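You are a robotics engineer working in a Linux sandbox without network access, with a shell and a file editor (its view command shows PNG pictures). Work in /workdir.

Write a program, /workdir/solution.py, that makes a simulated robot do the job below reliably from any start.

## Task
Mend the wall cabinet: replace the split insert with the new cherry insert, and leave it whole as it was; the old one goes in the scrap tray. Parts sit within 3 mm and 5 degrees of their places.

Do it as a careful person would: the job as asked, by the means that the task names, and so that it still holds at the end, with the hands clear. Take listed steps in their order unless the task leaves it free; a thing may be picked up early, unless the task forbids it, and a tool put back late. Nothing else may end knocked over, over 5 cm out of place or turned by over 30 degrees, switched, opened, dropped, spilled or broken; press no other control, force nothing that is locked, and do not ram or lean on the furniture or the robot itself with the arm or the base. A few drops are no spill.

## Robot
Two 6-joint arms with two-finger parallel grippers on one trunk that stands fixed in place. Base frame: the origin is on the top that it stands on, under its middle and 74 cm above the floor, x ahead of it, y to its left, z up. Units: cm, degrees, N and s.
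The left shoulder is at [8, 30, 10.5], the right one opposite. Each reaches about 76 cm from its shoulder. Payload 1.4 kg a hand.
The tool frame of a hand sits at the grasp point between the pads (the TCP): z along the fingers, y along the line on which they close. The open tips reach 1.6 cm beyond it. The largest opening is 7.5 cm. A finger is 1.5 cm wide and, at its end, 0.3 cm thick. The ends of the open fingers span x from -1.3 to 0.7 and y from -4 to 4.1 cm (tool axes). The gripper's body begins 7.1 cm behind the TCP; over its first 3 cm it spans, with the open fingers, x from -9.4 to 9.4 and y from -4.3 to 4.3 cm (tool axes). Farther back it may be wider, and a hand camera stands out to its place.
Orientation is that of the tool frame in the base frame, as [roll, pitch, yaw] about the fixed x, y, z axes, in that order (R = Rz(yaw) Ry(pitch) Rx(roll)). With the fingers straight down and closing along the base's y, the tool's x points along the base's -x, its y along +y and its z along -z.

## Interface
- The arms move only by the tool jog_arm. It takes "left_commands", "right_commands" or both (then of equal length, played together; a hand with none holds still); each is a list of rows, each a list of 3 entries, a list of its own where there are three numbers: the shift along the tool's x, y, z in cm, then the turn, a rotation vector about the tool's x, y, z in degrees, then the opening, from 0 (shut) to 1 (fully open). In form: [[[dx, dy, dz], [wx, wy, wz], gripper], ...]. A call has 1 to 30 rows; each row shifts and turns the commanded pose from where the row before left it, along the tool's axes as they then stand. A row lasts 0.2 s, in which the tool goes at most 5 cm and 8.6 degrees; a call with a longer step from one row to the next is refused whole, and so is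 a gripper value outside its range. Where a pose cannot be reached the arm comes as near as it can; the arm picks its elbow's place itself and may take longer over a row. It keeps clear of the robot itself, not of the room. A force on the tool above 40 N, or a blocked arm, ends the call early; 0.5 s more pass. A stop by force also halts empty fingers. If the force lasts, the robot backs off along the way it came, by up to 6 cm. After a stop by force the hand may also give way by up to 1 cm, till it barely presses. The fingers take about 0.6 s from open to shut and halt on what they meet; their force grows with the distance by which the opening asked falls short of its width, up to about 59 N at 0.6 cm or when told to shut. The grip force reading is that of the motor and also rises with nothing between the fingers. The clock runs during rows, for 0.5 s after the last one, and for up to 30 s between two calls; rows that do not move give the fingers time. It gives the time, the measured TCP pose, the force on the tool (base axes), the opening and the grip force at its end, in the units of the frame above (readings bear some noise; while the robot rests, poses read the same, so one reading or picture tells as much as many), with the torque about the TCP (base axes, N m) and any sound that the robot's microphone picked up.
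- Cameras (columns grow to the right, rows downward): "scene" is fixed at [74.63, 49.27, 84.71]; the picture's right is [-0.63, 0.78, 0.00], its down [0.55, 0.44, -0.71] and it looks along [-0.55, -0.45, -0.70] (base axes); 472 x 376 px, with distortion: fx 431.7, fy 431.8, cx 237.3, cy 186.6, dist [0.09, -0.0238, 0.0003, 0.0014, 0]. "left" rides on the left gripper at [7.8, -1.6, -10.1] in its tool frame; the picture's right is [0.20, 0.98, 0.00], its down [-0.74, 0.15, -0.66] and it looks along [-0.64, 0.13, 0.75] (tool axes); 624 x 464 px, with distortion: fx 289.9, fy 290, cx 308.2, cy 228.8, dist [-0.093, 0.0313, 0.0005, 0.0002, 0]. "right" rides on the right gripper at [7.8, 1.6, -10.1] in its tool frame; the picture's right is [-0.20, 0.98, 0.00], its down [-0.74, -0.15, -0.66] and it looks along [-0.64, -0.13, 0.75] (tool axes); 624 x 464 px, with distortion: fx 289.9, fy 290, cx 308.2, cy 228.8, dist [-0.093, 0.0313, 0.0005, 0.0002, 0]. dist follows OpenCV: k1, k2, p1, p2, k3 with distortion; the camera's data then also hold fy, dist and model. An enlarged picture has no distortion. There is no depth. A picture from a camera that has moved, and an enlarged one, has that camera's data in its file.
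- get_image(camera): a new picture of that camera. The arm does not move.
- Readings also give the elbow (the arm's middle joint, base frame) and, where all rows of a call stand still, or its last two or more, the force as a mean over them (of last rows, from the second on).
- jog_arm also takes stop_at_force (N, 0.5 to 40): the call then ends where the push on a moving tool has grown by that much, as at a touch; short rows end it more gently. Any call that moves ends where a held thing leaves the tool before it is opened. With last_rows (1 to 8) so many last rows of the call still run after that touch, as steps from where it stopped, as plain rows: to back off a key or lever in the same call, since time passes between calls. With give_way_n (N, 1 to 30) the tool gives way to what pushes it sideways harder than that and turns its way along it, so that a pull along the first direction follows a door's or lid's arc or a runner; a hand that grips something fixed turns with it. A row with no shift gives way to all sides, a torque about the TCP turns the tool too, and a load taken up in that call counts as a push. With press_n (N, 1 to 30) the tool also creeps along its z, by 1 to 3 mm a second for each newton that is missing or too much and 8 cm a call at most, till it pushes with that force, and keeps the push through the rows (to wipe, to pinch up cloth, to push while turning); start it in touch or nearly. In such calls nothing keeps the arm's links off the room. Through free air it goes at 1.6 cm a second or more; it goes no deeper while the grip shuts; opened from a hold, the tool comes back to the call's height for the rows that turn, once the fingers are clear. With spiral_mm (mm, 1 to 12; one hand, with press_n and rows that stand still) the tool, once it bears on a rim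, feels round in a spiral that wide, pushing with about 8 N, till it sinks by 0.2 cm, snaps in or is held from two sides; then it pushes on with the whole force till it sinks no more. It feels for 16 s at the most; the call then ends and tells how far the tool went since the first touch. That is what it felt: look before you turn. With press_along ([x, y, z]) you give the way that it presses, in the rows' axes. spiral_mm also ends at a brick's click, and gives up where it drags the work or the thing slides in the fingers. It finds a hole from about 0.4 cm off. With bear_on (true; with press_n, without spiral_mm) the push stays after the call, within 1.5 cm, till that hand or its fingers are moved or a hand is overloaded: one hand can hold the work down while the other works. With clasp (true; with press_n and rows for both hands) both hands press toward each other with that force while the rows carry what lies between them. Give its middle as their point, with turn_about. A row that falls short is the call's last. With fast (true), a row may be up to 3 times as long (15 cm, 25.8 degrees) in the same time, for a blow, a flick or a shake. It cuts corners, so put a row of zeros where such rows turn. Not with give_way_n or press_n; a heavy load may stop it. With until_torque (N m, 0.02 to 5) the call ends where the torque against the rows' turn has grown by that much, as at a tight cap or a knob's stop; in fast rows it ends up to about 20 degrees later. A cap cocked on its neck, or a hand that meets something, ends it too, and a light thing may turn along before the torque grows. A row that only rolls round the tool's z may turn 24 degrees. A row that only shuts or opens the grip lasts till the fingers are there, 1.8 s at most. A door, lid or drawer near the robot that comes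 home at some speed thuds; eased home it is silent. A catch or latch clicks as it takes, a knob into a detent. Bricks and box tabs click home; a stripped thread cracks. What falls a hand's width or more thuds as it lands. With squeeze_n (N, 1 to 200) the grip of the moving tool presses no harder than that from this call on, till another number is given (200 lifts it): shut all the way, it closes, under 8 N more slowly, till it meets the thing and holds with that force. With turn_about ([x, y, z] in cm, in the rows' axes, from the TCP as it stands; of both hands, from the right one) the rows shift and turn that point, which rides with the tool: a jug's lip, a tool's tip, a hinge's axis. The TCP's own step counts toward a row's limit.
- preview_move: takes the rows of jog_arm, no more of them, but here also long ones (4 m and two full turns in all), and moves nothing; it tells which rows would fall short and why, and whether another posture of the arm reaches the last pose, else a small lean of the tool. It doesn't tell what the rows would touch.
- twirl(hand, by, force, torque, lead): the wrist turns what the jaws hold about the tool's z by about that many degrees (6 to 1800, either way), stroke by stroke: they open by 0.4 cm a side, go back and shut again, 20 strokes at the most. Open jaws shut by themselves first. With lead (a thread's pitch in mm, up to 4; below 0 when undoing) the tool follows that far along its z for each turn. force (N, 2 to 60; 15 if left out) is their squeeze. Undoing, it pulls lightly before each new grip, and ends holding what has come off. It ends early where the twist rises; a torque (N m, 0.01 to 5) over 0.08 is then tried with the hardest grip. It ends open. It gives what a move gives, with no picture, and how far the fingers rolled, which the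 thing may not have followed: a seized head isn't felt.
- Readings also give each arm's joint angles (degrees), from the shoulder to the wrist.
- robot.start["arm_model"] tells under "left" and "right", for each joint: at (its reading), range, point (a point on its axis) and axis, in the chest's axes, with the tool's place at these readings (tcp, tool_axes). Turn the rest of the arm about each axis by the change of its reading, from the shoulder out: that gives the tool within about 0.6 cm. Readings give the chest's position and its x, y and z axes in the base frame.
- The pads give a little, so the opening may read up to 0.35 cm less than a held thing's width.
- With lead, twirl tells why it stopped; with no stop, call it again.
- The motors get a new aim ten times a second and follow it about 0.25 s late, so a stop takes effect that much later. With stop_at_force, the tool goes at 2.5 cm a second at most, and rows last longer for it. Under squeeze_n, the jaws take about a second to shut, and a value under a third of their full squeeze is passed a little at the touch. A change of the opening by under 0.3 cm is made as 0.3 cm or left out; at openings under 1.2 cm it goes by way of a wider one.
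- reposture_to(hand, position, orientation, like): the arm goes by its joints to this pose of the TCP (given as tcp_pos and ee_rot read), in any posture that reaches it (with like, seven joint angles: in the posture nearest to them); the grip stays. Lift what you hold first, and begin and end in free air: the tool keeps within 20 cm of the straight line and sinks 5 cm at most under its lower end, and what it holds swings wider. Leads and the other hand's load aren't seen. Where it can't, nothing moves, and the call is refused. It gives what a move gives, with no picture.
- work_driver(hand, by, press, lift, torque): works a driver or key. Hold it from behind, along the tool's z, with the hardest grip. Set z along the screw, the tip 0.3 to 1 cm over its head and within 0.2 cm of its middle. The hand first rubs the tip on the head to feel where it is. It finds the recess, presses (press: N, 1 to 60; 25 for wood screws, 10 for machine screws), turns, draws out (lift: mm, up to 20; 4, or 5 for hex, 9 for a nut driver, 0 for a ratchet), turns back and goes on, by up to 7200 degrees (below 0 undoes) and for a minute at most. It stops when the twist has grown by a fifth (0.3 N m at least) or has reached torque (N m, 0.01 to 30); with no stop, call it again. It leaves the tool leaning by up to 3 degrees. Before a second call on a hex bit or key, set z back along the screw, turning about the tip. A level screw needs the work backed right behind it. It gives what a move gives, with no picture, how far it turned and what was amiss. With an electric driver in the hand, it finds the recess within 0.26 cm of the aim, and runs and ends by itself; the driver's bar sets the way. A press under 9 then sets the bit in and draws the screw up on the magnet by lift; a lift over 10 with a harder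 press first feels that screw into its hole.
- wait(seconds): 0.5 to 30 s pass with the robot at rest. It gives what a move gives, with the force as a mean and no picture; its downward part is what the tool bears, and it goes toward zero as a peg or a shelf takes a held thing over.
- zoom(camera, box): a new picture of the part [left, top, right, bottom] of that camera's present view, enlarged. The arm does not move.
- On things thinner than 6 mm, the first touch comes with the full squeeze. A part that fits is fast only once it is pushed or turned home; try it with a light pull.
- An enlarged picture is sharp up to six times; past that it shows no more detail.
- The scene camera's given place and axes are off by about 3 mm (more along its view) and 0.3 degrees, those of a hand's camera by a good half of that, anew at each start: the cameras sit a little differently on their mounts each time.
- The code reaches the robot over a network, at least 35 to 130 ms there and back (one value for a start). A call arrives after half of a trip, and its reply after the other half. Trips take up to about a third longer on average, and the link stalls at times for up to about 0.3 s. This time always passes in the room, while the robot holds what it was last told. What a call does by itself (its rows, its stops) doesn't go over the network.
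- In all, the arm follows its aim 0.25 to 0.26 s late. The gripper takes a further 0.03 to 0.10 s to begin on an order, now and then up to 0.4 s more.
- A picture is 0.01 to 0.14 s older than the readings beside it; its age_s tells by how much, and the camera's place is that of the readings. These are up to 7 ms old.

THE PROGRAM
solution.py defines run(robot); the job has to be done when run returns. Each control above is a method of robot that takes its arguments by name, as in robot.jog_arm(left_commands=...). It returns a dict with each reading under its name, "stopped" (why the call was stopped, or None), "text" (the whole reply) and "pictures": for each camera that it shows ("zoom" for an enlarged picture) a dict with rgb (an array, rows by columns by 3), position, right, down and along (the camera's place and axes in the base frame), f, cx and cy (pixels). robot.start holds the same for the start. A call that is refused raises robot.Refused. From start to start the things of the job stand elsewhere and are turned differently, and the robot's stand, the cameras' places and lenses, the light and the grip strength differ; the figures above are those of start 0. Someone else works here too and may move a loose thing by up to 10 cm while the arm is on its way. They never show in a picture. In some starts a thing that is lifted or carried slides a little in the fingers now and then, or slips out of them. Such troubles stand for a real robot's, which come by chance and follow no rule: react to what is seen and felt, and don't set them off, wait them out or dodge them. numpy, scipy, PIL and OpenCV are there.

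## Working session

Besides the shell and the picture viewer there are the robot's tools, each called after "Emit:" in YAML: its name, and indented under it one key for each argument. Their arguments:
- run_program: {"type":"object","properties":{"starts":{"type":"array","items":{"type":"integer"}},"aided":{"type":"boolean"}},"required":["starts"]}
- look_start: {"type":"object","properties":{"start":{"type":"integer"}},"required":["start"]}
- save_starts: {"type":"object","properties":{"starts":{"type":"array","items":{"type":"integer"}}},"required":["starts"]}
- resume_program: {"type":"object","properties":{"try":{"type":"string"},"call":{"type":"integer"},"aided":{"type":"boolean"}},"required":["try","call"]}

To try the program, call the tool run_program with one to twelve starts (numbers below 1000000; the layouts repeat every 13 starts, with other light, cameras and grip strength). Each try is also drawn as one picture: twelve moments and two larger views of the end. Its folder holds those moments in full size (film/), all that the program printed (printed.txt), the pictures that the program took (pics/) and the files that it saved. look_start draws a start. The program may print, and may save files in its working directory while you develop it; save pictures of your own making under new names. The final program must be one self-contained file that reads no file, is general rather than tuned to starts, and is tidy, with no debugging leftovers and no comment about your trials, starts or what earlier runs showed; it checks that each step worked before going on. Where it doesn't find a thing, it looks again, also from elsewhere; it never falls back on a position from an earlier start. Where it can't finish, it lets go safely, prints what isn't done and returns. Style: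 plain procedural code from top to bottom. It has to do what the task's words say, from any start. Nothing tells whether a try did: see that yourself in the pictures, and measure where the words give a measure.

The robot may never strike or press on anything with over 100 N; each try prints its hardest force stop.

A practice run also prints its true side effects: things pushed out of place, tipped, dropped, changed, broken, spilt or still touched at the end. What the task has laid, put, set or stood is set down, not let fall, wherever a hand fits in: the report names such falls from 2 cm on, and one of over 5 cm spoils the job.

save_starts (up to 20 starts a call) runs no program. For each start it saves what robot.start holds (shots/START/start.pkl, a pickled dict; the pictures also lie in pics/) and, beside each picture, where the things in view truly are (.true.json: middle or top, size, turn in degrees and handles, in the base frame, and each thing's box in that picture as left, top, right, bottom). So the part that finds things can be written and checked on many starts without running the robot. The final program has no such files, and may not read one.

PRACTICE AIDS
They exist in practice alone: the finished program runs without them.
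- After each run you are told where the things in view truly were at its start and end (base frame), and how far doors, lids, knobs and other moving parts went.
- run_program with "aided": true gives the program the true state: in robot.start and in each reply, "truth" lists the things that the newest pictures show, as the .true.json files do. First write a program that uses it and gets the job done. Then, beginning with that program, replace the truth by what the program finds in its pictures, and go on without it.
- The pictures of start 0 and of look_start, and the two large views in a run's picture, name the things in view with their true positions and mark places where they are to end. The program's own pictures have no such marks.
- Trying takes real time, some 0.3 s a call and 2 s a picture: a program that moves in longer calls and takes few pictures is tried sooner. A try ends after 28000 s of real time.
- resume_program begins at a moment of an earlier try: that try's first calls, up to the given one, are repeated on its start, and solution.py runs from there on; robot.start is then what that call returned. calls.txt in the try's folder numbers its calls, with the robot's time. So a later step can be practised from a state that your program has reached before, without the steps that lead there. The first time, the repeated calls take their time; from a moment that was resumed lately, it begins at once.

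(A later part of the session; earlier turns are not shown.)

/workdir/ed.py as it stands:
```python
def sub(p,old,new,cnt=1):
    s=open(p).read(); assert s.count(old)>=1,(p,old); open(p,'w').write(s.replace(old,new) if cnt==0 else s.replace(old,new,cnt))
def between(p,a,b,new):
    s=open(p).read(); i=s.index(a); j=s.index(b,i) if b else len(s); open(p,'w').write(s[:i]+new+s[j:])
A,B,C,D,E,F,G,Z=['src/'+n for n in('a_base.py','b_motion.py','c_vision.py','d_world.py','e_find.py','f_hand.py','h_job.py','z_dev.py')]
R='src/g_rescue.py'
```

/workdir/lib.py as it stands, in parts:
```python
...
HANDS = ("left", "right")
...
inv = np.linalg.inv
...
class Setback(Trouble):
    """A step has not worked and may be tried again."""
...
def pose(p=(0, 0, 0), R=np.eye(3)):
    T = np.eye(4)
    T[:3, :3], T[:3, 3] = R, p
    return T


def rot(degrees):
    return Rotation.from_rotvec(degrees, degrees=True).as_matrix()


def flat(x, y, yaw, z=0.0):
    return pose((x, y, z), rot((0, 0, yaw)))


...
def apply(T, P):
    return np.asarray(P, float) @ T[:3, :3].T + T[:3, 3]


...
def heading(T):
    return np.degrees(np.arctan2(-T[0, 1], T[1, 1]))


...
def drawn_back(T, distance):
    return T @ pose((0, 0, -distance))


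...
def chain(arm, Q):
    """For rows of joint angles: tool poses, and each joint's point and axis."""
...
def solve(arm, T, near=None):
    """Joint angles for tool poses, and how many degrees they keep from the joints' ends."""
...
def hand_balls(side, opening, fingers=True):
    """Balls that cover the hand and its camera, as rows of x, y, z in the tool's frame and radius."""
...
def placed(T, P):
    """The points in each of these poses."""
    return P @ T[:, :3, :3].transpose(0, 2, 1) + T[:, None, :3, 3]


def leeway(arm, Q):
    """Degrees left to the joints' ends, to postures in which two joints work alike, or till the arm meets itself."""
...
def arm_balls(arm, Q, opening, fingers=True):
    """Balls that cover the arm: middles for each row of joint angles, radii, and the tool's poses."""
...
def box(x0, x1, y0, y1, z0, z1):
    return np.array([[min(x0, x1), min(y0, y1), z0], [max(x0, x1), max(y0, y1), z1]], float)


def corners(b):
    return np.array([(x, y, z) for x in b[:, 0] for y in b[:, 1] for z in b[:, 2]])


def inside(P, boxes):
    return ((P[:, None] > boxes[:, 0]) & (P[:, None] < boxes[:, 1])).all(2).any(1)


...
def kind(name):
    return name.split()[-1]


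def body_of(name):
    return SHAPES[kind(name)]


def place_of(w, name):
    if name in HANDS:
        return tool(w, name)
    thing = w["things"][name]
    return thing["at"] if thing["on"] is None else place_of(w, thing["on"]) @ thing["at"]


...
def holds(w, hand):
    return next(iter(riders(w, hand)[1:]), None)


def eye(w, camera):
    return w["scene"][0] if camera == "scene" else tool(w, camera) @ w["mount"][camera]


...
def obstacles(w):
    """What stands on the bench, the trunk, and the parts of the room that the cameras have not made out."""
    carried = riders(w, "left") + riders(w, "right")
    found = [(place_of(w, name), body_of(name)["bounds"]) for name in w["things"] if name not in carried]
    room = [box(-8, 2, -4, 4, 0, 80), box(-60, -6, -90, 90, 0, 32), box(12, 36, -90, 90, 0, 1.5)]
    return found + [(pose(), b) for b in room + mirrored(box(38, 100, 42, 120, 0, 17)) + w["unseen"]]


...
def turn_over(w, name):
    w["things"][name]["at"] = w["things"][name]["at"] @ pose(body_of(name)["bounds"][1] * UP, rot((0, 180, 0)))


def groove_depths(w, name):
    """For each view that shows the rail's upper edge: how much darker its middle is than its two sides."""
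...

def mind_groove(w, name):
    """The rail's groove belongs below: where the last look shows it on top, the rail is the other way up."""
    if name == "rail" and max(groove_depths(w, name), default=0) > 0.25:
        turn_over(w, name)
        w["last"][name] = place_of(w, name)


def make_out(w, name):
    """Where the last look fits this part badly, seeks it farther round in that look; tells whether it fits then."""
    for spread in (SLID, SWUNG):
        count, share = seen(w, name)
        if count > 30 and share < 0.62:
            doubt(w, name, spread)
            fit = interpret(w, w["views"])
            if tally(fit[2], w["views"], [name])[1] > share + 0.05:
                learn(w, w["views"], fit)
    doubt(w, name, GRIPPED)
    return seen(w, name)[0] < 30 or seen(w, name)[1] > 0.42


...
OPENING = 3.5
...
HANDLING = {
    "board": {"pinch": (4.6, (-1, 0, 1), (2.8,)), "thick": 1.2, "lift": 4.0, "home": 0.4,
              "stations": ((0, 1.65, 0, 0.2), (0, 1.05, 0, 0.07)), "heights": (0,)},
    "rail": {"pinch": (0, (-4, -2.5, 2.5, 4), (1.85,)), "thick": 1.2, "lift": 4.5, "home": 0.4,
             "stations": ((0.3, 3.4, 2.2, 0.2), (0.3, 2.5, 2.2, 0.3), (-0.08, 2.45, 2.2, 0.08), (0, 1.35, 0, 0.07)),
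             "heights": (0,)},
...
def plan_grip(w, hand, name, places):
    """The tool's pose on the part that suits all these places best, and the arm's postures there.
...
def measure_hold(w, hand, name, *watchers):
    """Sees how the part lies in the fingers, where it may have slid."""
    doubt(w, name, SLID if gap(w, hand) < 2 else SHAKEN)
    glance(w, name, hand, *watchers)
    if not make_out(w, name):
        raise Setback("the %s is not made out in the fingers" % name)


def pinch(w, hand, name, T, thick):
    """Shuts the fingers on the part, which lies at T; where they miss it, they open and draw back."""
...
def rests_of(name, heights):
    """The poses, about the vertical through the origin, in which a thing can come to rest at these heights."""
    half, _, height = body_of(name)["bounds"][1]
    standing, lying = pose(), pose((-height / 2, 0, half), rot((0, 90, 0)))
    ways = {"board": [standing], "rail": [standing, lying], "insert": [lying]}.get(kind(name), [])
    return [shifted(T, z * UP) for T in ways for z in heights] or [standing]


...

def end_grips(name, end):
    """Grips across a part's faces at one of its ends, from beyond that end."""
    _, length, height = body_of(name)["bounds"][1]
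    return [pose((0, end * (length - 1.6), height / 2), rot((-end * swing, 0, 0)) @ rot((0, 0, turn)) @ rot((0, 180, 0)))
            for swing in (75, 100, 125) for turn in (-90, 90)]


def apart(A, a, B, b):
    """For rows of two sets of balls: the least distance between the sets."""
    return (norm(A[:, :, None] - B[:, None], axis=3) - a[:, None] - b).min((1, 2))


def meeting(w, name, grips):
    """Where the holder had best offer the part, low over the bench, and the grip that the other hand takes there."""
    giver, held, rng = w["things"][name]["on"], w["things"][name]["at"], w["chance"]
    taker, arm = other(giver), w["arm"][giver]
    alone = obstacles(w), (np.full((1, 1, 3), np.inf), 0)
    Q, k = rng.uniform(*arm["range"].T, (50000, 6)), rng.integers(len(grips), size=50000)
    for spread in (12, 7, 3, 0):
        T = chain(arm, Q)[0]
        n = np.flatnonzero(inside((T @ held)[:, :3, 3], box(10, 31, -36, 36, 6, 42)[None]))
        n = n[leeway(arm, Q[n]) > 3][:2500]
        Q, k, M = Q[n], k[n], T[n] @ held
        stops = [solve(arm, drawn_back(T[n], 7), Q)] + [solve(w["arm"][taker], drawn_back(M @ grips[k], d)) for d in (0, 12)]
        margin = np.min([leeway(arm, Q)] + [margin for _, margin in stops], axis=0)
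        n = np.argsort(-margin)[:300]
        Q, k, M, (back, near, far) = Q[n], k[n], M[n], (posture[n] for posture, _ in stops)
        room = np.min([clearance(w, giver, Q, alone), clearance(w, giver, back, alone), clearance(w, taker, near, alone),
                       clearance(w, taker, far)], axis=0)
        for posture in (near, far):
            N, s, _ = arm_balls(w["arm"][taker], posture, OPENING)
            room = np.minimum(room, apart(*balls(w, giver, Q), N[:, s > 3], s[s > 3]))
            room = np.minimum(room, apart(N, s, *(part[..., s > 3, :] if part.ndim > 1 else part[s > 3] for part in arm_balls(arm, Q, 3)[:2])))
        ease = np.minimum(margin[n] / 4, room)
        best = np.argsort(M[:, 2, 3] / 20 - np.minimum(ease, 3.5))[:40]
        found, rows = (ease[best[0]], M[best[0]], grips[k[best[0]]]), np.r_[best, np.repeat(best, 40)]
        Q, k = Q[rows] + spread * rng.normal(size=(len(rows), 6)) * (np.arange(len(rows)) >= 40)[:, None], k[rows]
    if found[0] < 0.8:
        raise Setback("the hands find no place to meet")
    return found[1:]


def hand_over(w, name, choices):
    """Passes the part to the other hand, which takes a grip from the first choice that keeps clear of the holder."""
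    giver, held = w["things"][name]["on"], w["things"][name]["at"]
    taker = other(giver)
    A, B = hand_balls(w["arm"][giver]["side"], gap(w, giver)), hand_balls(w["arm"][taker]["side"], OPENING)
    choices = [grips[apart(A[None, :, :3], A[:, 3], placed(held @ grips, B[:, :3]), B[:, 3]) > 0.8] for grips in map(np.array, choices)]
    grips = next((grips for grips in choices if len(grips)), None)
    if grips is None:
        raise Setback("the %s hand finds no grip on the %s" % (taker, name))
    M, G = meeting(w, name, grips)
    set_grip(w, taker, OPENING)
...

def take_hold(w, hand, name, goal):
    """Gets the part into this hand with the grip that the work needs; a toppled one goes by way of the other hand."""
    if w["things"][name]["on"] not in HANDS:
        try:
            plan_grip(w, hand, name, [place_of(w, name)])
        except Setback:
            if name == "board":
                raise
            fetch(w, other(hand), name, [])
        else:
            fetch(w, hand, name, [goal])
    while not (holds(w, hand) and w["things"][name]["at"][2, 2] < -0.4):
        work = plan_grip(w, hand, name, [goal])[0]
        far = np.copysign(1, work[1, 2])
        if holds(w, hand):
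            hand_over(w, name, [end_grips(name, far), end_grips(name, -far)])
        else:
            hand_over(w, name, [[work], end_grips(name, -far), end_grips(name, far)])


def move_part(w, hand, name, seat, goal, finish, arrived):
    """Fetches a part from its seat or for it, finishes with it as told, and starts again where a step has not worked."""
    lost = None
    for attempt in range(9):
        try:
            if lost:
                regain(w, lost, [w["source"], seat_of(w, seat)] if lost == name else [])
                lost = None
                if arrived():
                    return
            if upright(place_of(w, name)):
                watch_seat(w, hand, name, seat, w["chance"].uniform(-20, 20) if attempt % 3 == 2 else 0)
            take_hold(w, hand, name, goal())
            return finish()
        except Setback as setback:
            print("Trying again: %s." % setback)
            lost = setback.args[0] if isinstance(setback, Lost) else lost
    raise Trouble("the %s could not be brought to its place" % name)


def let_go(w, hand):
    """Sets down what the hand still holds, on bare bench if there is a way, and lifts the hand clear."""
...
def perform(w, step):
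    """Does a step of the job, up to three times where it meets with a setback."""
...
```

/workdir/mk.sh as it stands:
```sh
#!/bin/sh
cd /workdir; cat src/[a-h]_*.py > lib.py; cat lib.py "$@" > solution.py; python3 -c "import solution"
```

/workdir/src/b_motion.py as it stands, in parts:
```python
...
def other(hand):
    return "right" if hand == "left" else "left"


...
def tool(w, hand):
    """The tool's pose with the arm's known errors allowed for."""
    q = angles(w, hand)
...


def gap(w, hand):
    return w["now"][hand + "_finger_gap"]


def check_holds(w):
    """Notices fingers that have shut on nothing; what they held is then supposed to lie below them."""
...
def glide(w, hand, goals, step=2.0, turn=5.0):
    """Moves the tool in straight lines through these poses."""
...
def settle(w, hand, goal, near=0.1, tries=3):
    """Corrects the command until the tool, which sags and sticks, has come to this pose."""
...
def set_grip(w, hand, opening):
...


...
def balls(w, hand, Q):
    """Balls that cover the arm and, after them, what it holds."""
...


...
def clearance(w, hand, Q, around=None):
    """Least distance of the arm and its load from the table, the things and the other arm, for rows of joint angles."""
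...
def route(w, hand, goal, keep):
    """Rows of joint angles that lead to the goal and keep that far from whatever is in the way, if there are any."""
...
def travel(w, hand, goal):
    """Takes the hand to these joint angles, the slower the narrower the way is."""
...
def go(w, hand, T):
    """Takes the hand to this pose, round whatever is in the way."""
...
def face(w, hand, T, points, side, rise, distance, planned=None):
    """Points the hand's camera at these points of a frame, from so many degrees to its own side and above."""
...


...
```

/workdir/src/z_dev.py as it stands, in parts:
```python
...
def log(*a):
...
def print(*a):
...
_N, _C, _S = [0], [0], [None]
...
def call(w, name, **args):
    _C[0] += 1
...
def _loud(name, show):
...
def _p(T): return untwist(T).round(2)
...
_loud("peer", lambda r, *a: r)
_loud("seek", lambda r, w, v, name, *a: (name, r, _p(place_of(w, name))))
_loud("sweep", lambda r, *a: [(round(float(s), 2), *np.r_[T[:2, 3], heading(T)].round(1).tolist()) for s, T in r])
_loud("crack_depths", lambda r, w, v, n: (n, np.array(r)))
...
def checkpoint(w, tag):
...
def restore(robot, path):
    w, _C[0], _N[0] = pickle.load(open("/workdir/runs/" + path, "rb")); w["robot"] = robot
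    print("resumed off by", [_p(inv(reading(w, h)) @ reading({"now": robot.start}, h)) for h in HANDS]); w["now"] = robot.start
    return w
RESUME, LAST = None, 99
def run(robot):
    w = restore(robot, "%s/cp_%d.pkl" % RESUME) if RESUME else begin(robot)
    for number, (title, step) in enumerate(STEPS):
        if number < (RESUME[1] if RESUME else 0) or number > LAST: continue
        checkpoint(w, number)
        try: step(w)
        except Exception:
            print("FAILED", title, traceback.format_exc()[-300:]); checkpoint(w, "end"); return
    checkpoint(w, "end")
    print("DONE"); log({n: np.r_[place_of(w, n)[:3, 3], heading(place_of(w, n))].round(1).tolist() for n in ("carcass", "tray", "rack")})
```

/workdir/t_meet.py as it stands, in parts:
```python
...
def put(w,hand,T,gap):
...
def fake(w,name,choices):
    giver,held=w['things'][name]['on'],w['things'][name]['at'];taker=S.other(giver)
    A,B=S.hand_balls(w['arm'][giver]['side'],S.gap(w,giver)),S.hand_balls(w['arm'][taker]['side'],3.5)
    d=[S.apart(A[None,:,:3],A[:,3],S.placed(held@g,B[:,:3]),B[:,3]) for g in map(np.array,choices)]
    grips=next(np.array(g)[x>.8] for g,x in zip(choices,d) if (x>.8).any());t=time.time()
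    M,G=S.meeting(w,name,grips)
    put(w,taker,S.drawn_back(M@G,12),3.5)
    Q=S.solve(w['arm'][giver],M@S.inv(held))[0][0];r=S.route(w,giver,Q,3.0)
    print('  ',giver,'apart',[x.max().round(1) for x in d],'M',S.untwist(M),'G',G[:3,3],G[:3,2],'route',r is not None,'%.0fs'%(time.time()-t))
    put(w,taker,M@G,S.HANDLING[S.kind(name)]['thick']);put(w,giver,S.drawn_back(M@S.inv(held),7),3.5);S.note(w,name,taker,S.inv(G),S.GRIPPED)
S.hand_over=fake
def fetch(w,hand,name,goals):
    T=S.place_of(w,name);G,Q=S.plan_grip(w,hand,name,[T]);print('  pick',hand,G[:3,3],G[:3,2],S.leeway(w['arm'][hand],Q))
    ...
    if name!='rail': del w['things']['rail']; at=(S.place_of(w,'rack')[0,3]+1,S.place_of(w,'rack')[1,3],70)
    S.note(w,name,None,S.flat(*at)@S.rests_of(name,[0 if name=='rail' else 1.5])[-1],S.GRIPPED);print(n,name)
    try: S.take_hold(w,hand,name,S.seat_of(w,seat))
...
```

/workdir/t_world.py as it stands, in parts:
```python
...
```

```bash
cd /workdir && python3 - <<'E'
from ed import *
between(R,'def meeting(','def take_hold(','''def meeting(w, name, grips):
    """The posture in which the holder had best offer the part, low over the bench, and the other hand's grip there."""
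    giver, held, rng = w["things"][name]["on"], w["things"][name]["at"], w["chance"]
    taker, arm = other(giver), w["arm"][giver]
    alone = obstacles(w), (np.full((1, 1, 3), np.inf), 0)
    Q, k = rng.uniform(*arm["range"].T, (200000, 6)), rng.integers(len(grips), size=200000)
    for spread in (12, 8, 5, 3, 0):
        M = np.vstack([chain(arm, rows)[0] @ held for rows in np.array_split(Q, 20)])
        n = np.flatnonzero(inside(M[:, :3, 3], box(10, 31, -36, 36, 6, 42)[None]))
        n = n[leeway(arm, Q[n]) > 3][:4000]
        Q, k, M = Q[n], k[n], M[n]
        stops = [solve(arm, drawn_back(M @ inv(held), 7), Q)]
        stops += [solve(w["arm"][taker], drawn_back(M @ grips[k], distance)) for distance in (0, 8)]
        margin = np.min([leeway(arm, Q)] + [margin for _, margin in stops], axis=0)
        n = np.argsort(-margin)[:500]
        Q, k, M, (back, near, far) = Q[n], k[n], M[n], (postures[n] for postures, _ in stops)
        ease = [margin[n] / 4, clearance(w, giver, Q, alone), clearance(w, giver, back, alone)]
        A, a = balls(w, giver, Q)
        for postures in (near, far):
            B, b, _ = arm_balls(w["arm"][taker], postures, OPENING)
            ease += [clearance(w, taker, postures, alone), apart(A, a, B[:, b > 3], b[b > 3]), apart(A[:, a > 3], a[a > 3], B, b)]
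        ease = np.min(ease, axis=0)
        best = np.argsort(M[:, 2, 3] / 20 - np.minimum(ease, 3.5))[:40]
        Q, k = np.r_[Q[best], np.repeat(Q[best], 40, 0) + spread * rng.normal(size=(1600, 6))], np.r_[k[best], np.repeat(k[best], 40)]
    if ease[best[0]] < 0.8:
        raise Setback("the hands find no place to meet")
    return Q[0], grips[k[0]]


def hand_over(w, name, choices):
    """Passes the part to the other hand, which takes a grip from the first choice that keeps clear of the holder."""
    giver, held = w["things"][name]["on"], w["things"][name]["at"]
    taker = other(giver)
    A, B = hand_balls(w["arm"][giver]["side"], gap(w, giver)), hand_balls(w["arm"][taker]["side"], OPENING)
    for grips in map(np.array, choices):
        grips = grips[apart(A[None, :, :3], A[:, 3], placed(held @ grips, B[:, :3]), B[:, 3]) > 0.6]
        if len(grips):
            break
    else:
        raise Setback("the %s hand finds no grip on the %s" % (taker, name))
    q, G = meeting(w, name, grips)
    M = chain(w["arm"][giver], q)[0][0] @ held
    set_grip(w, taker, OPENING)
    face(w, taker, pose(), apply(M, corners(body_of(name)["bounds"])), 80, 35, 36, q)
    travel(w, giver, q)
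    measure_hold(w, giver, name, taker)
    go(w, taker, drawn_back(place_of(w, name) @ G, 8))
    for distance in (4, 0):
        measure_hold(w, giver, name, taker)
        if mind_groove(w, name):
            return
        T = eye(w, taker) @ inv(w["last"][taker]) @ w["last"][name]
        glide(w, taker, [drawn_back(T @ G, distance)], 1.0)
        settle(w, taker, drawn_back(T @ G, distance))
    pinch(w, taker, name, T, HANDLING[kind(name)]["thick"])
    set_grip(w, giver, gap(w, giver) + 2.5)
    glide(w, giver, [drawn_back(tool(w, giver), 7)], 1.0)
    measure_hold(w, taker, name, giver)


''')
between(E,'def mind_groove(','def make_out(','''def mind_groove(w, name):
    """The rail's groove belongs below. Where the last look shows it on top, notes the rail the other way up and tells so."""
    wrong = name == "rail" and max(groove_depths(w, name), default=0) > 0.25
    if wrong:
        turn_over(w, name)
    return wrong


''')
s=open('t_meet.py').read()
s=s.replace('''    M,G=S.meeting(w,name,grips)
    put(w,taker,S.drawn_back(M@G,12),3.5)
    Q=S.solve(w['arm'][giver],M@S.inv(held))[0][0];r=S.route(w,giver,Q,3.0)
''','''    q,G=S.meeting(w,name,grips);M=S.chain(w['arm'][giver],q)[0][0]@held
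    def tr(w,h,goal):
        print('    travel',h,next((k for k in(3,2.5,2,1.6,1.2) if S.route(w,h,goal,k) is not None),None),S.clearance(w,h,goal[None]));put(w,h,S.chain(w['arm'][h],goal)[0][0],S.gap(w,h))
    S.travel=tr
    S.face(w,taker,S.pose(),S.apply(M,S.corners(S.body_of(name)['bounds'])),80,35,36,q);tr(w,giver,q);tr(w,taker,S.solve(w['arm'][taker],S.drawn_back(M@G,8))[0][0]);r=1
''')
open('t_meet.py','w').write(s)
E
./mk.sh; python3 t_meet.py 0 8 9 6
```

```text
0 rail
  pick right [-1.5  0.   1.5] [0.93 0.36 0.  ] [25.55 30.26]
    travel left 3 [10.2]
    travel right 3 [5.97]
    travel left 3 [3.81]
   right apart [np.float64(8.1), np.float64(4.3)] M [30.56 -4.79 28.4  18.39 67.87 23.27] G [ 0.  13.   1.5] [ 0.   -0.98  0.17] route True 4s
    travel right 3 [4.77]
    travel left 3 [3.63]
    travel right 3 [3.34]
   left apart [np.float64(7.3), np.float64(23.0), np.float64(-2.5)] M [30.88 -3.86 24.87 31.94 -5.9   5.18] G [0.   2.5  1.85] [ 0.    0.59 -0.81] route True 2s
0 new insert
  pick left [-1.9  -2.    3.45] [ 1. -0.  0.] [12.06 14.13]
    travel right 3 [7.99]
    travel left 3 [3.95]
    travel right 3 [0.07]
   left apart [np.float64(1.4), np.float64(4.8)] M [ 30.31  -3.41  16.19 -58.56  94.55 -32.47] G [ 0.   -4.15  3.45] [0.   0.82 0.57] route True 3s
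  FAIL the hands find no place to meet
8 rail
  pick right [-1.5  0.   1.5] [0.93 0.36 0.  ] [25.48 30.33]
    travel left 3 [8.59]
    travel right 3 [4.01]
    travel left 3 [4.15]
   right apart [np.float64(8.1), np.float64(4.3)] M [ 29.46 -10.03  12.26  52.62 106.79  -5.65] G [ 0.  13.   1.5] [ 0.   -0.82  0.57] route True 3s
  FAIL the hands find no place to meet
8 new insert
  pick left [-1.9   0.    3.45] [ 1. -0.  0.] [14.54 15.83]
    travel right 3 [8.96]
    travel left 3 [4.39]
    travel right 3 [1.63]
   left apart [np.float64(2.0), np.float64(3.2)] M [ 30.23 -10.28  10.82 -11.31  78.76 -48.82] G [ 0.   -4.15  3.45] [ 0.    0.97 -0.26] route True 3s
    travel left 3 [7.08]
    travel right 3 [4.29]
    travel left 3 [2.04]
   right apart [np.float64(1.5), np.float64(5.3), np.float64(-1.8)] M [ 30.69  -0.96  26.01 -12.42 -13.75  -1.4 ] G [0.  0.  5.4] [ 0.   -0.74 -0.67] route True 3s
9 rail
  pick right [-1.5  0.   1.5] [0.93 0.36 0.  ] [25.54 30.31]
    travel left 3 [6.87]
    travel right 3 [3.42]
    travel left 3 [4.16]
   right apart [np.float64(8.1), np.float64(4.3)] M [ 30.68 -22.36   8.43  33.22  88.76 -15.15] G [ 0.  13.   1.5] [ 0.   -0.82  0.57] route True 3s
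  FAIL the hands find no place to meet
9 new insert
  pick left [-1.9   0.    3.45] [ 1. -0.  0.] [14.57 15.86]
    travel right 3 [7.82]
    travel left 3 [4.67]
    travel right 3 [1.62]
   left apart [np.float64(2.0), np.float64(3.2)] M [ 29.84   6.28  13.84 -28.07  74.44 -47.51] G [ 0.   -4.15  3.45] [ 0.    0.97 -0.26] route True 3s
    travel left 3 [8.73]
    travel right 3 [4.02]
    travel left 3 [2.84]
   right apart [np.float64(1.3), np.float64(5.3), np.float64(-1.8)] M [ 29.65   7.63   8.43 -19.18   9.81  12.07] G [0. 0. 5.] [ 0.   -0.59 -0.81] route True 3s
6 rail
  pick right [-1.5  0.   1.5] [0.93 0.36 0.  ] [25.53 30.28]
    travel left 3 [6.25]
    travel right 3 [2.69]
    travel left 3 [4.58]
   right apart [np.float64(8.1), np.float64(4.3)] M [ 30.46 -32.9    9.    26.66  73.01  -7.67] G [ 0.  13.   1.5] [ 0.   -0.98  0.17] route True 3s
    travel right 3 [6.12]
    travel left 3 [3.07]
    travel right 3 [3.25]
   left apart [np.float64(7.3), np.float64(23.0), np.float64(-2.5)] M [ 30.48  -4.84  30.83  30.89 -19.41   6.78] G [0.   2.5  1.85] [ 0.    0.59 -0.81] route True 2s
6 new insert
  pick left [-1.9  -2.    3.45] [ 1. -0.  0.] [12.05 14.12]
    travel right 3 [4.71]
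    travel left 3 [4.52]
    travel right 3 [0.61]
   left apart [np.float64(1.4), np.float64(4.8)] M [ 29.8    5.8   14.38 -22.94  73.91 -54.06] G [ 0.   -4.15  3.45] [ 0.    0.97 -0.26] route True 3s
    travel left 3 [7.96]
    travel right 3 [3.69]
    travel left 3 [2.84]
   right apart [np.float64(1.3), np.float64(5.3), np.float64(-1.8)] M [ 30.16   2.73  10.37 -17.98   8.39   8.43] G [0. 0. 5.] [ 0.   -0.59 -0.81] route True 3s
```

```bash
cd /workdir && python3 - <<'E'
from ed import *
between(R,'def end_grips(','def apart(','''def end_grips(name, end, side):
    """Grips across a part's faces from beyond one of its ends, with the camera above (side 1) or below it."""
    _, length, height = body_of(name)["bounds"][1]
    turn = rot((0, 0, 90 * end * side)) @ rot((0, 180, 0))
    return [pose((0, end * (length - 1.6), height / 2), rot((-end * swing, 0, 0)) @ turn) for swing in (75, 100, 125)]


''')
sub(R,'''    if ease[best[0]] < 0.8:
        raise Setback("the hands find no place to meet")
    return Q[0], grips[k[0]]''','''    return (Q[0], grips[k[0]]) if ease[best[0]] > 0.8 else None''')
between(R,'def hand_over(','    M = chain(w["arm"][giver], q)','''def hand_over(w, name, choices):
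    """Passes the part to the other hand, which takes a grip from the first of the choices that the two can manage."""
    giver, held = w["things"][name]["on"], w["things"][name]["at"]
    taker = other(giver)
    A, B = hand_balls(w["arm"][giver]["side"], gap(w, giver)), hand_balls(w["arm"][taker]["side"], OPENING)
    for grips in map(np.array, choices):
        grips = grips[apart(A[None, :, :3], A[:, 3], placed(held @ grips, B[:, :3]), B[:, 3]) > 0.6]
        plan = len(grips) and meeting(w, name, grips)
        if plan:
            break
    else:
        raise Setback("the hands find no way to pass the %s on" % name)
    q, G = plan
''')
between(R,'    while not (holds(w, hand) and','def move_part(','''    for _ in range(6):
        if holds(w, hand) and w["things"][name]["at"][2, 2] < -0.4:
            return
        work = plan_grip(w, hand, name, [goal])[0]
        end = np.copysign(1, work[1, 2]) * (1 if holds(w, hand) else -1)
        spare = [end_grips(name, way * end, side) for way in (1, -1) for side in (1, -1)]
        hand_over(w, name, spare if holds(w, hand) else [[work]] + spare)
    raise Setback("the %s hand gets no good grip on the %s" % (hand, name))


''')
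between('t_meet.py','    d=[S.apart','    def tr(','''    t=time.time()
    for c,grips in enumerate(map(np.array,choices)):
        grips=grips[S.apart(A[None,:,:3],A[:,3],S.placed(held@grips,B[:,:3]),B[:,3])>.6]
        plan=len(grips) and S.meeting(w,name,grips)
        if plan: break
    else: raise S.Setback('none')
    q,G=plan;M=S.chain(w['arm'][giver],q)[0][0]@held
''')
sub('t_meet.py',"'apart',[x.max().round(1) for x in d]","'choice',c,'cam',G[2,0].round(1)")
sub('t_meet.py',"print('    travel',h,next((k for k in(3,2.5,2,1.6,1.2) if S.route(w,h,goal,k) is not None),None),S.clearance(w,h,goal[None]));","print(' ',next((k for k in(3,2.5,2,1.6,1.2) if S.route(w,h,goal,k) is not None),None),S.clearance(w,h,goal[None]).round(1),end='');")
sub('t_meet.py',"S.rests_of(name,[0 if name=='rail' else 1.5])[-1]","S.flat(0,0,0)@S.rests_of(name,[0 if name=='rail' else 1.5])[-1]@(S.pose((0,0,S.body_of(name)['bounds'][1,2]),S.rot((0,180,0))) if n%2 else S.pose())")
E
./mk.sh; python3 t_meet.py 0 1 8 9 6 7
```

```text
0 rail
  pick right [-1.5  0.   1.5] [0.93 0.36 0.  ] [25.55 30.26]
  3 [4.1]  3 [1.7]  3 [4.1]   right choice 0 cam 0.8 M [ 30.51 -23.91   6.64  44.35 101.08 -21.23] G [ 0.  13.   1.5] [ 0.   -0.82  0.57] route True 3s
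  3 [4.2]  1.2 [1.5]  3 [3.3]   left choice 1 cam 0.8 M [  28.2     9.58    6.86   23.12 -170.5     0.02] G [  0.  -13.    1.5] [0.   0.82 0.57] route True 8s
  3 [5.2]  3 [1.4]  3 [3.2]   right choice 0 cam 0.8 M [  30.01   -8.72    8.08  -13.76 -179.38    2.88] G [ 0.  13.   1.5] [ 0.   -0.82  0.57] route True 3s
  3 [6.]  3 [2.2]  3 [3.]   left choice 1 cam 0.8 M [  30.57    3.94   12.01   13.8  -177.72   -5.03] G [  0.  -13.    1.5] [0.   0.82 0.57] route True 5s
  3 [4.6]  3 [1.6]  3 [3.3]   right choice 0 cam 0.8 M [  30.61    0.31    9.65   10.51 -174.53    5.2 ] G [ 0.  13.   1.5] [ 0.   -0.82  0.57] route True 2s
  3 [5.4]  3 [1.8]  3 [3.1]   left choice 1 cam 0.8 M [  27.39    5.8     8.37   19.29 -165.8     3.14] G [  0.  -13.    1.5] [0.   0.82 0.57] route True 5s
  FAIL the right hand gets no good grip on the rail
0 new insert
  pick left [-1.9  -2.    3.45] [ 1. -0.  0.] [12.06 14.13]
  3 [6.7]  3 [3.8]  3 [1.2]   left choice 0 cam 1.0 M [ 25.5    0.27  25.11  -3.66  58.08 -69.26] G [ 0.   -4.15  3.45] [ 0.    0.97 -0.26] route True 3s
  3 [4.9]  3 [2.6]  3 [2.8]   right choice 0 cam -0.6 M [ 30.91   2.62   6.14 -14.38   8.67  16.77] G [0. 0. 5.] [ 0.   -0.59 -0.81] route True 3s
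1 rail
  pick right [1.5 0.  1.5] [-0.93  0.36 -0.  ] [25.49 30.29]
  3 [9.4]  3 [3.4]  3 [4.5]   right choice 0 cam 1.0 M [ 29.66  -8.53  11.98  12.61 -74.06 -30.87] G [ 0.  13.   1.5] [ 0.   -0.97 -0.26] route True 4s
  3 [4.8]  3 [3.6]  3 [3.4]   left choice 0 cam -0.5 M [30.8  -4.98 10.13 18.7  -0.41 -5.92] G [0.   2.5  1.85] [ 0.    0.54 -0.84] route True 2s
1 new insert
  pick left [ 1.9  -2.    3.45] [-1. -0. -0.] [4.29 7.44]
  3 [7.]  3 [4.5]  3 [1.]   left choice 0 cam 1.0 M [  30.74    6.85   30.58  -30.68 -136.01   17.19] G [ 0.   -4.15  3.45] [0.   0.98 0.17] route True 3s
  3 [4.]  3 [3.7]  3 [2.3]   right choice 0 cam -0.7 M [ 29.8  -11.29  12.28 -35.23   2.68  -6.65] G [0. 0. 5.] [ 0.   -0.67 -0.74] route True 3s
8 rail
  pick right [-1.5  0.   1.5] [0.93 0.36 0.  ] [25.48 30.33]
  3 [5.8]  3 [4.9]  3 [4.1]   right choice 0 cam 0.8 M [27.95 -0.64 25.26 23.59 75.55 45.78] G [ 0.  13.   1.5] [ 0.   -0.82  0.57] route True 4s
  3 [4.3]  3 [1.1]  3 [3.3]   left choice 1 cam 0.8 M [  30.52    9.29    7.19   18.24 -170.25    1.73] G [  0.  -13.    1.5] [0.   0.82 0.57] route True 5s
  3 [4.4]  3 [1.4]  3 [3.3]   right choice 0 cam 0.8 M [ 30.91   1.87  10.88   4.58 176.93  -2.34] G [ 0.  13.   1.5] [ 0.   -0.82  0.57] route True 2s
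  3 [4.4]  3 [1.7]  3 [3.3]   left choice 1 cam 0.8 M [  30.95    3.9     8.96    0.12 -174.63   -7.74] G [  0.  -13.    1.5] [0.   0.82 0.57] route True 5s
  3 [4.6]  3 [2.1]  3 [2.9]   right choice 0 cam 0.8 M [  30.19   -7.54    9.99  -22.79 -169.15    4.43] G [ 0.  13.   1.5] [ 0.   -0.82  0.57] route True 3s
  3 [5.2]  3 [1.]  3 [3.3]   left choice 1 cam 0.8 M [  30.39    3.59    9.27    7.63 -178.02  -10.15] G [  0.  -13.    1.5] [0.   0.82 0.57] route True 5s
  FAIL the right hand gets no good grip on the rail
8 new insert
  pick left [-1.9   0.    3.45] [ 1. -0.  0.] [14.54 15.83]
  3 [6.3]  3 [3.8]  3 [2.]   left choice 0 cam 1.0 M [ 25.83  -0.68  25.17  -1.02  55.65 -69.29] G [ 0.   -4.15  3.45] [ 0.    0.97 -0.26] route True 3s
  3 [4.1]  3 [4.]  3 [2.]   right choice 0 cam -0.7 M [ 30.92 -14.28   8.79 -19.25   3.43 -14.42] G [0.  0.  5.4] [ 0.   -0.74 -0.67] route True 3s
9 rail
  pick right [1.5 0.  1.5] [-0.93  0.36 -0.  ] [25.54 30.31]
  3 [10.4]  3 [2.1]  3 [3.5]   right choice 0 cam 1.0 M [ 31.     3.07  11.81  27.11 -69.65 -17.56] G [ 0.  13.   1.5] [ 0.   -0.97 -0.26] route True 3s
  3 [5.3]  3 [2.5]  3 [2.6]   left choice 0 cam -0.6 M [30.99  3.22 10.36 14.88 -0.41 10.58] G [0.   2.5  1.85] [ 0.    0.59 -0.81] route True 2s
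9 new insert
  pick left [1.9  0.   3.45] [-1. -0. -0.] [14.57 15.86]
  3 [8.6]  3 [3.8]  3 [2.]   left choice 0 cam 1.0 M [  30.84    3.59   29.4   -32.91 -132.65   26.88] G [ 0.   -4.15  3.45] [0.   0.98 0.17] route True 3s
  3 [4.6]  3 [1.4]  3 [2.8]   right choice 0 cam -0.6 M [ 29.99 -14.98   8.46 -33.73  15.96  -9.61] G [0. 0. 5.] [ 0.   -0.59 -0.81] route True 3s
6 rail
  pick right [-1.5  0.   1.5] [0.93 0.36 0.  ] [25.53 30.28]
  3 [4.4]  3 [2.2]  3 [2.6]   right choice 0 cam 0.8 M [ 30.3  -26.43  11.46  32.32  84.69 -32.44] G [ 0.  13.   1.5] [ 0.   -0.82  0.57] route True 3s
  3 [5.4]  3 [4.6]  3 [1.4]   left choice 1 cam 0.8 M [  30.91    2.83   12.51    9.39 -176.1   -13.44] G [  0.  -13.    1.5] [0.   0.82 0.57] route True 5s
  3 [4.8]  3 [1.4]  3 [3.3]   right choice 0 cam 0.8 M [  30.68   -0.41   10.58   11.7  -176.51    9.43] G [ 0.  13.   1.5] [ 0.   -0.82  0.57] route True 2s
  3 [5.]  3 [1.6]  3 [3.]   left choice 2 cam -0.8 M [  29.83    4.67   11.17   17.85 -171.9    -0.72] G [  0.  -13.    1.5] [0.   0.82 0.57] route True 7s
  3 [4.4]  3 [1.4]  3 [3.3]   right choice 0 cam 0.8 M [ 30.98 -23.95   8.54  29.23 144.53 -11.9 ] G [ 0.  13.   1.5] [ 0.   -0.82  0.57] route True 4s
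  3 [4.3]  3 [1.2]  3 [2.5]   left choice 1 cam 0.8 M [ 30.66   9.35  10.49 -15.47 174.29   9.48] G [  0.  -13.    1.5] [0.   0.82 0.57] route True 5s
  FAIL the right hand gets no good grip on the rail
6 new insert
  pick left [-1.9  -2.    3.45] [ 1. -0.  0.] [12.05 14.12]
  3 [6.7]  3 [4.6]  3 [1.2]   left choice 0 cam 1.0 M [ 23.91  -0.83  25.67   1.7   56.68 -67.42] G [ 0.   -4.15  3.45] [ 0.    0.97 -0.26] route True 3s
  3 [6.6]  3 [5.6]  3 [2.8]   right choice 0 cam -0.6 M [ 30.96  -0.04  24.54 -15.22 -45.88  16.16] G [0. 0. 5.] [ 0.   -0.59 -0.81] route True 3s
7 rail
  pick right [1.5 0.  1.5] [-0.93  0.36 -0.  ] [25.54 30.28]
  3 [8.4]  3 [4.3]  3 [4.5]   right choice 0 cam 1.0 M [ 28.61  -8.47  13.43  12.28 -73.51 -36.92] G [ 0.  13.   1.5] [ 0.   -0.97 -0.26] route True 4s
  3 [4.8]  3 [3.]  3 [2.9]   left choice 0 cam -0.5 M [ 30.5  -15.04   8.95  14.2    3.38 -20.37] G [0.   2.5  1.85] [ 0.    0.54 -0.84] route True 3s
7 new insert
  pick left [1.9  0.   3.45] [-1. -0. -0.] [14.55 15.84]
  3 [5.5]  3 [4.8]  3 [0.5]   left choice 0 cam 0.8 M [  29.75    2.2    31.27  -45.9  -128.91   -8.19] G [ 0.   -4.15  3.45] [0.   0.82 0.57] route True 4s
  3 [6.3]  3 [3.8]  3 [2.7]   right choice 1 cam 0.8 M [  29.97   -5.91   21.23  -15.93 -172.38    4.82] G [0.   4.15 3.45] [ 0.   -0.82  0.57] route True 6s
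  3 [5.7]  3 [3.1]  3 [2.7]   left choice 0 cam 0.8 M [  30.83   -1.87   12.48  -14.87 -170.8    -2.27] G [ 0.   -4.15  3.45] [0.   0.82 0.57] route True 3s
  3 [6.8]  3 [3.6]  3 [2.7]   right choice 1 cam 0.8 M [  30.42   -9.86   12.08  -18.28 -165.12    0.49] G [0.   4.15 3.45] [ 0.   -0.82  0.57] route True 5s
  3 [5.]  3 [3.6]  3 [2.7]   left choice 0 cam 0.8 M [  30.49   -9.6    12.02  -12.85 -166.5     1.45] G [ 0.   -4.15  3.45] [0.   0.82 0.57] route True 3s
  3 [5.3]  3 [6.5]  3 [2.7]   right choice 1 cam 0.8 M [ 30.88   3.12  26.49  -2.57 167.99   4.6 ] G [0.   4.15 3.45] [ 0.   -0.82  0.57] route True 6s
  FAIL the left hand gets no good grip on the new insert
```

```bash
cd /workdir && python3 - <<'E'
from ed import *
sub(R,'for swing in (75, 100, 125)]','for swing in (50, 65, 80)]')
sub(R,'''        if holds(w, hand) and w["things"][name]["at"][2, 2] < -0.4:
''','''        G = inv(w["things"][name]["at"])
        if holds(w, hand) and G[2, 2] < -0.3 and abs(G[1, 3]) < body_of(name)["bounds"][1, 1] - 2.5:
''')
E
./mk.sh; python3 t_meet.py 0 1 8 9 6 7 | grep -v pick | cut -c1-150
```

```text
0 rail
  3 [5.5]  3 [2.5]  3 [2.3]   right choice 0 cam 1.0 M [28.93 -2.8  24.29  0.93 46.02 59.12] G [ 0.  13.   1.5] [ 0.   -0.98 -0.17] route True 5s
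  3 [4.5]  1.6 [1.6]  3 [2.8]   left choice 0 cam -0.6 M [28.85  6.42  6.75 11.3  12.85 16.44] G [0.   2.5  1.85] [ 0.    0.59 -0.81] route True 4s
0 new insert
  3 [6.3]  3 [4.7]  3 [0.5]   left choice 0 cam 0.9 M [ 28.5   -3.72  25.13   6.73  50.01 -79.49] G [ 0.   -4.15  3.45] [ 0.    0.91 -0.42] route True
  3 [4.9]  3 [3.7]  3 [2.8]   right choice 0 cam -0.6 M [ 29.46   3.02  23.43  -6.99 -31.9   17.25] G [0. 0. 5.] [ 0.   -0.59 -0.81] route True 3s
1 rail
  3 [6.9]  3 [4.5]  3 [4.1]   right choice 0 cam 0.8 M [ 30.82 -17.67  10.5  -12.52 -72.06 -46.25] G [ 0.  13.   1.5] [ 0.   -0.77 -0.64] route True 4
  3 [6.6]  3 [3.5]  3 [3.4]   left choice 0 cam -0.5 M [ 30.02 -11.34   6.6    6.78   4.36 -16.86] G [0.   2.5  1.85] [ 0.    0.54 -0.84] route True 3
1 new insert
  3 [5.6]  3 [4.1]  3 [-0.]   left choice 0 cam 0.8 M [  30.53    8.73   31.47   -8.33 -114.68   70.64] G [ 0.   -4.15  3.45] [ 0.    0.77 -0.64] rout
  3 [5.2]  3 [3.6]  3 [2.3]   right choice 0 cam -0.7 M [30.62 -7.79  6.16  1.14  2.78  1.67] G [0. 0. 5.] [ 0.   -0.67 -0.74] route True 4s
8 rail
  3 [6.]  3 [2.4]  3 [2.3]   right choice 0 cam 1.0 M [27.12 -3.67 24.02 -1.85 50.98 56.01] G [ 0.  13.   1.5] [ 0.   -0.98 -0.17] route True 6s
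  3 [10.]  3 [2.2]  3 [3.4]   left choice 0 cam -0.5 M [ 22.7  -10.16  24.33  10.52 -50.95 -18.3 ] G [0.   2.5  1.85] [ 0.    0.54 -0.84] route True 3
8 new insert
  3 [8.4]  3 [4.5]  3 [1.3]   left choice 0 cam 0.9 M [ 28.69  -2.    24.65   4.19  48.37 -79.27] G [ 0.   -4.15  3.45] [ 0.    0.91 -0.42] route True
  3 [6.8]  3 [4.]  3 [2.]   right choice 0 cam -0.7 M [ 29.78  -0.07  29.06  -7.77 -59.77  21.06] G [0.  0.  5.4] [ 0.   -0.74 -0.67] route True 3s
9 rail
  3 [7.6]  3 [3.1]  3 [4.1]   right choice 0 cam 0.8 M [ 30.89 -21.58  10.05 -12.39 -75.03 -49.79] G [ 0.  13.   1.5] [ 0.   -0.77 -0.64] route True 4
  3 [4.7]  3 [2.8]  3 [3.3]   left choice 0 cam -0.6 M [30.85  2.88  8.97 -1.74  6.07 11.64] G [0.   2.5  1.85] [ 0.    0.59 -0.81] route True 3s
9 new insert
  3 [8.6]  3 [3.6]  3 [0.5]   left choice 0 cam 0.8 M [  30.79   10.81   28.      5.66 -121.95   77.38] G [ 0.   -4.15  3.45] [ 0.    0.77 -0.64] rout
  3 [8.8]  3 [3.8]  3 [2.8]   right choice 0 cam -0.6 M [30.5   5.13  6.25 -2.19  7.36 20.93] G [0. 0. 5.] [ 0.   -0.59 -0.81] route True 3s
6 rail
  3 [9.]  3 [2.8]  3 [2.6]   right choice 0 cam 1.0 M [28.65 -2.95 25.09  3.77 49.11 58.94] G [ 0.  13.   1.5] [ 0.   -0.98 -0.17] route True 5s
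  3 [4.9]  3 [2.2]  3 [2.6]   left choice 0 cam -0.6 M [30.23  3.58  9.39 19.65  0.59  9.28] G [0.   2.5  1.85] [ 0.    0.59 -0.81] route True 3s
6 new insert
  3 [6.5]  3 [5.4]  3 [0.5]   left choice 0 cam 0.9 M [ 29.78  -2.89  23.85   3.03  52.21 -79.9 ] G [ 0.   -4.15  3.45] [ 0.    0.91 -0.42] route True
  3 [5.8]  3 [3.3]  3 [2.8]   right choice 0 cam -0.6 M [ 30.92   1.36  14.09 -10.48  -6.63  14.85] G [0. 0. 5.] [ 0.   -0.59 -0.81] route True 3s
7 rail
  3 [6.7]  3 [3.9]  3 [4.1]   right choice 0 cam 0.8 M [ 29.66 -11.82   9.8   -8.95 -58.97 -48.16] G [ 0.  13.   1.5] [ 0.   -0.77 -0.64] route True 4
  3 [6.5]  3 [3.5]  3 [3.4]   left choice 0 cam -0.5 M [ 29.45  -8.83   6.26   3.37  -1.31 -17.42] G [0.   2.5  1.85] [ 0.    0.54 -0.84] route True 3
7 new insert
  3 [6.3]  3 [3.8]  3 [0.5]   left choice 0 cam 0.8 M [  30.79    5.28   31.17  -15.21 -119.49   73.45] G [ 0.   -4.15  3.45] [ 0.    0.77 -0.64] rout
  3 [4.1]  3 [3.9]  3 [2.]   right choice 0 cam -0.7 M [ 30.53 -11.43   9.64   4.37  -7.45  -8.2 ] G [0.  0.  5.4] [ 0.   -0.74 -0.67] route True 3s
```

```bash
cd /workdir && python3 - <<'E'
from ed import *
sub(R,'M[:, 2, 3] / 20 -','M[:, 2, 3] / 40 -')
sub(Z,'''_loud("sweep", lambda r, *a: [(round(float(s), 2), *np.r_[T[:2, 3], heading(T)].round(1).tolist()) for s, T in r])''',
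 '''_loud("sweep", lambda r, *a: [np.r_[T[:3, 3], heading(T), T[2, 2]].round(1).tolist() for T in r])
_loud("groove_depths", lambda r, *a: np.array(r))
_loud("meeting", lambda r, w, n, g: r and (_p(chain(w["arm"][w["things"][n]["on"]], r[0])[0][0] @ w["things"][n]["at"]), r[1][:3, 3], r[1][:3, 2]))
_loud("pinch", lambda r, w, h, n, *a: (h, n, "gap", gap(w, h), "c%d" % _C[0]))
_loud("regain", lambda r, w, n, *a: (n, _p(place_of(w, n)), "c%d" % _C[0]))''')
sub(Z,'''(name, r, _p(place_of(w, name))))''','''(name, bool(r), name in w["things"] and _p(place_of(w, name))))''')
sub(Z,'RESUME, LAST = None, 99','''DROPS, _STEP = {}, [0]
_lead = lead
def lead(w, hand, Q, step, turn):
    if holds(w, hand) and _STEP[0] in DROPS and len(Q) > 12 and step > 0.95 and turn == 2 * step:
        f = DROPS.pop(_STEP[0])
        _lead(w, hand, Q[:max(1, int(len(Q) * f))], step, turn)
        print("   INJECT drop", holds(w, hand), _p(place_of(w, holds(w, hand))), "c%d" % _C[0])
        call(w, "jog_arm", **{hand + "_commands": [[[0, 0, 0], [0, 0, 0], 0.5]] * 4 + [[[0, 0, 0], [0, 0, 0], 0]] * 4})
        check_holds(w)
    return _lead(w, hand, Q, step, turn)
def setup(robot): pass
RESUME, LAST = None, 99''')
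sub(Z,'''        checkpoint(w, number)
        try: step(w)
        except Exception:
            print("FAILED", title, traceback.format_exc()[-300:]); checkpoint(w, "end"); return''','''        checkpoint(w, number); _STEP[0] = number
        try: perform(w, step)
        except Exception as e:
            print("FAILED", title, traceback.format_exc()[-300:]); log(traceback.format_exc()); checkpoint(w, "end")
            if isinstance(e, Trouble):
                for hand in HANDS: let_go(w, hand)
            return''')
sub(Z,'''def run(robot):
''','''def run(robot):
    setup(robot); import os; log(os.getcwd())
''')
sub(Z,'''w["robot"] = robot
''','''w["robot"] = robot; w.setdefault("post", None)
    if isinstance(w.get("source", {}), dict): w["source"] = pose()
''')
E
grep "== step" runs/021_start223/log.txt; echo 'RESUME, LAST, DROPS = ("021_start223", 5), 5, {5: 0.12}' > /tmp/o.py; ./mk.sh src/z_dev.py /tmp/o.py
```

```text
== step 0 call 0 t 0.0 MB 94
== step 1 call 26 t 102.7 MB 231
== step 2 call 62 t 192.6 MB 262
== step 3 call 91 t 252.8 MB 262
== step 4 call 130 t 349.8 MB 262
== step 5 call 209 t 444.6 MB 262
== step 6 call 294 t 568.0 MB 274
== step 7 call 356 t 660.9 MB 274
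== step end call 362 t 684.8 MB 274
```

Emit:
resume_program:
  try: "021_start223"
  call: 209

```text
start 223: the program ran to its end; ended at 635 s after 100 calls; force stops 0; side effects: none; picture: runs/022_start223/film.png
truly, at the start (base frame, cm): wall cabinet carcass middle [20.1, -3.5, 10.7], turned 92.0 degrees; long rail middle [24.7, -3.4, 2.2], turned 92.0 degrees; long rail middle [24.7, -3.4, 19.6], turned 92.0 degrees; tenoned rail middle [24.7, -3.4, 10.9], turned 92.0 degrees; short muntin middle [24.7, -3.4, 6.6], turned 92.0 degrees; long stile middle [24.3, 9.8, 10.9], turned 92.0 degrees; short muntin middle [24.7, -3.4, 15.2], turned 92.0 degrees; cherry insert middle [24.9, -9.9, 6.5], turned 92.0 degrees; cherry insert middle [24.5, 3.2, 6.5], turned 92.0 degrees; cherry insert middle [24.9, -9.9, 15.1], turned 92.0 degrees; cherry insert middle [29.0, 22.2, 3.7], turned 90.0 degrees; cabinet top board middle [20.1, -3.5, 22.4], turned 92.0 degrees; split insert middle [24.5, 3.2, 15.1], turned 92.0 degrees; scrap tray top [21.7, 36.5, 0.4], turned 90.0 degrees; scrap tray middle [21.7, 36.5, 1.1], turned 90.0 degrees; duster middle [15.0, 63.9, 1.9], its own corners [[3.6, 60.3, 0.1], [13.1, 63.7, 0.1], [24.8, 75.0, 0.1], [16.6, 56.1, 0.1]], 27% lying open
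truly, at the end (base frame, cm): wall cabinet carcass middle [20.0, -3.6, 10.7], turned 92.0 degrees; long rail middle [24.6, -3.4, 2.2], turned 92.0 degrees; long rail middle [24.6, -3.4, 19.6], turned 92.0 degrees; tenoned rail middle [24.6, -3.4, 10.9], turned 92.0 degrees; long stile middle [25.0, -16.6, 10.9], turned -87.0 degrees; short muntin middle [24.6, -3.4, 6.6], turned 92.0 degrees; long stile middle [24.2, 9.8, 10.9], turned 90.0 degrees; short muntin middle [24.6, -3.5, 15.2], turned 92.0 degrees; cherry insert middle [24.8, -10.0, 6.5], turned 92.0 degrees; cherry insert middle [24.4, 3.1, 6.5], turned 92.0 degrees; cherry insert middle [24.8, -10.0, 15.1], turned 92.0 degrees; cherry insert middle [24.4, 3.0, 15.1], turned 92.0 degrees; shelf unit middle [19.3, 3.1, 5.8], turned 92.0 degrees; cabinet top board middle [12.4, -52.2, 1.9], turned 0.0 degrees; split insert middle [22.7, 36.2, 0.6], turned 173.0 degrees; scrap tray top [21.7, 36.5, 0.4], turned 90.0 degrees
resumed off by [array([ 0.04,  0.02, -0.01, -0.06, -0.1 , -0.08]), array([ 0.02,  0.01,  0.01,  0.  ,  0.  , -0.  ])]
   INJECT drop rail [ 13.83 -49.71   7.2   -5.62   4.12 -83.56] c227
Trying again: the rail is not where it was.
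DONE
```

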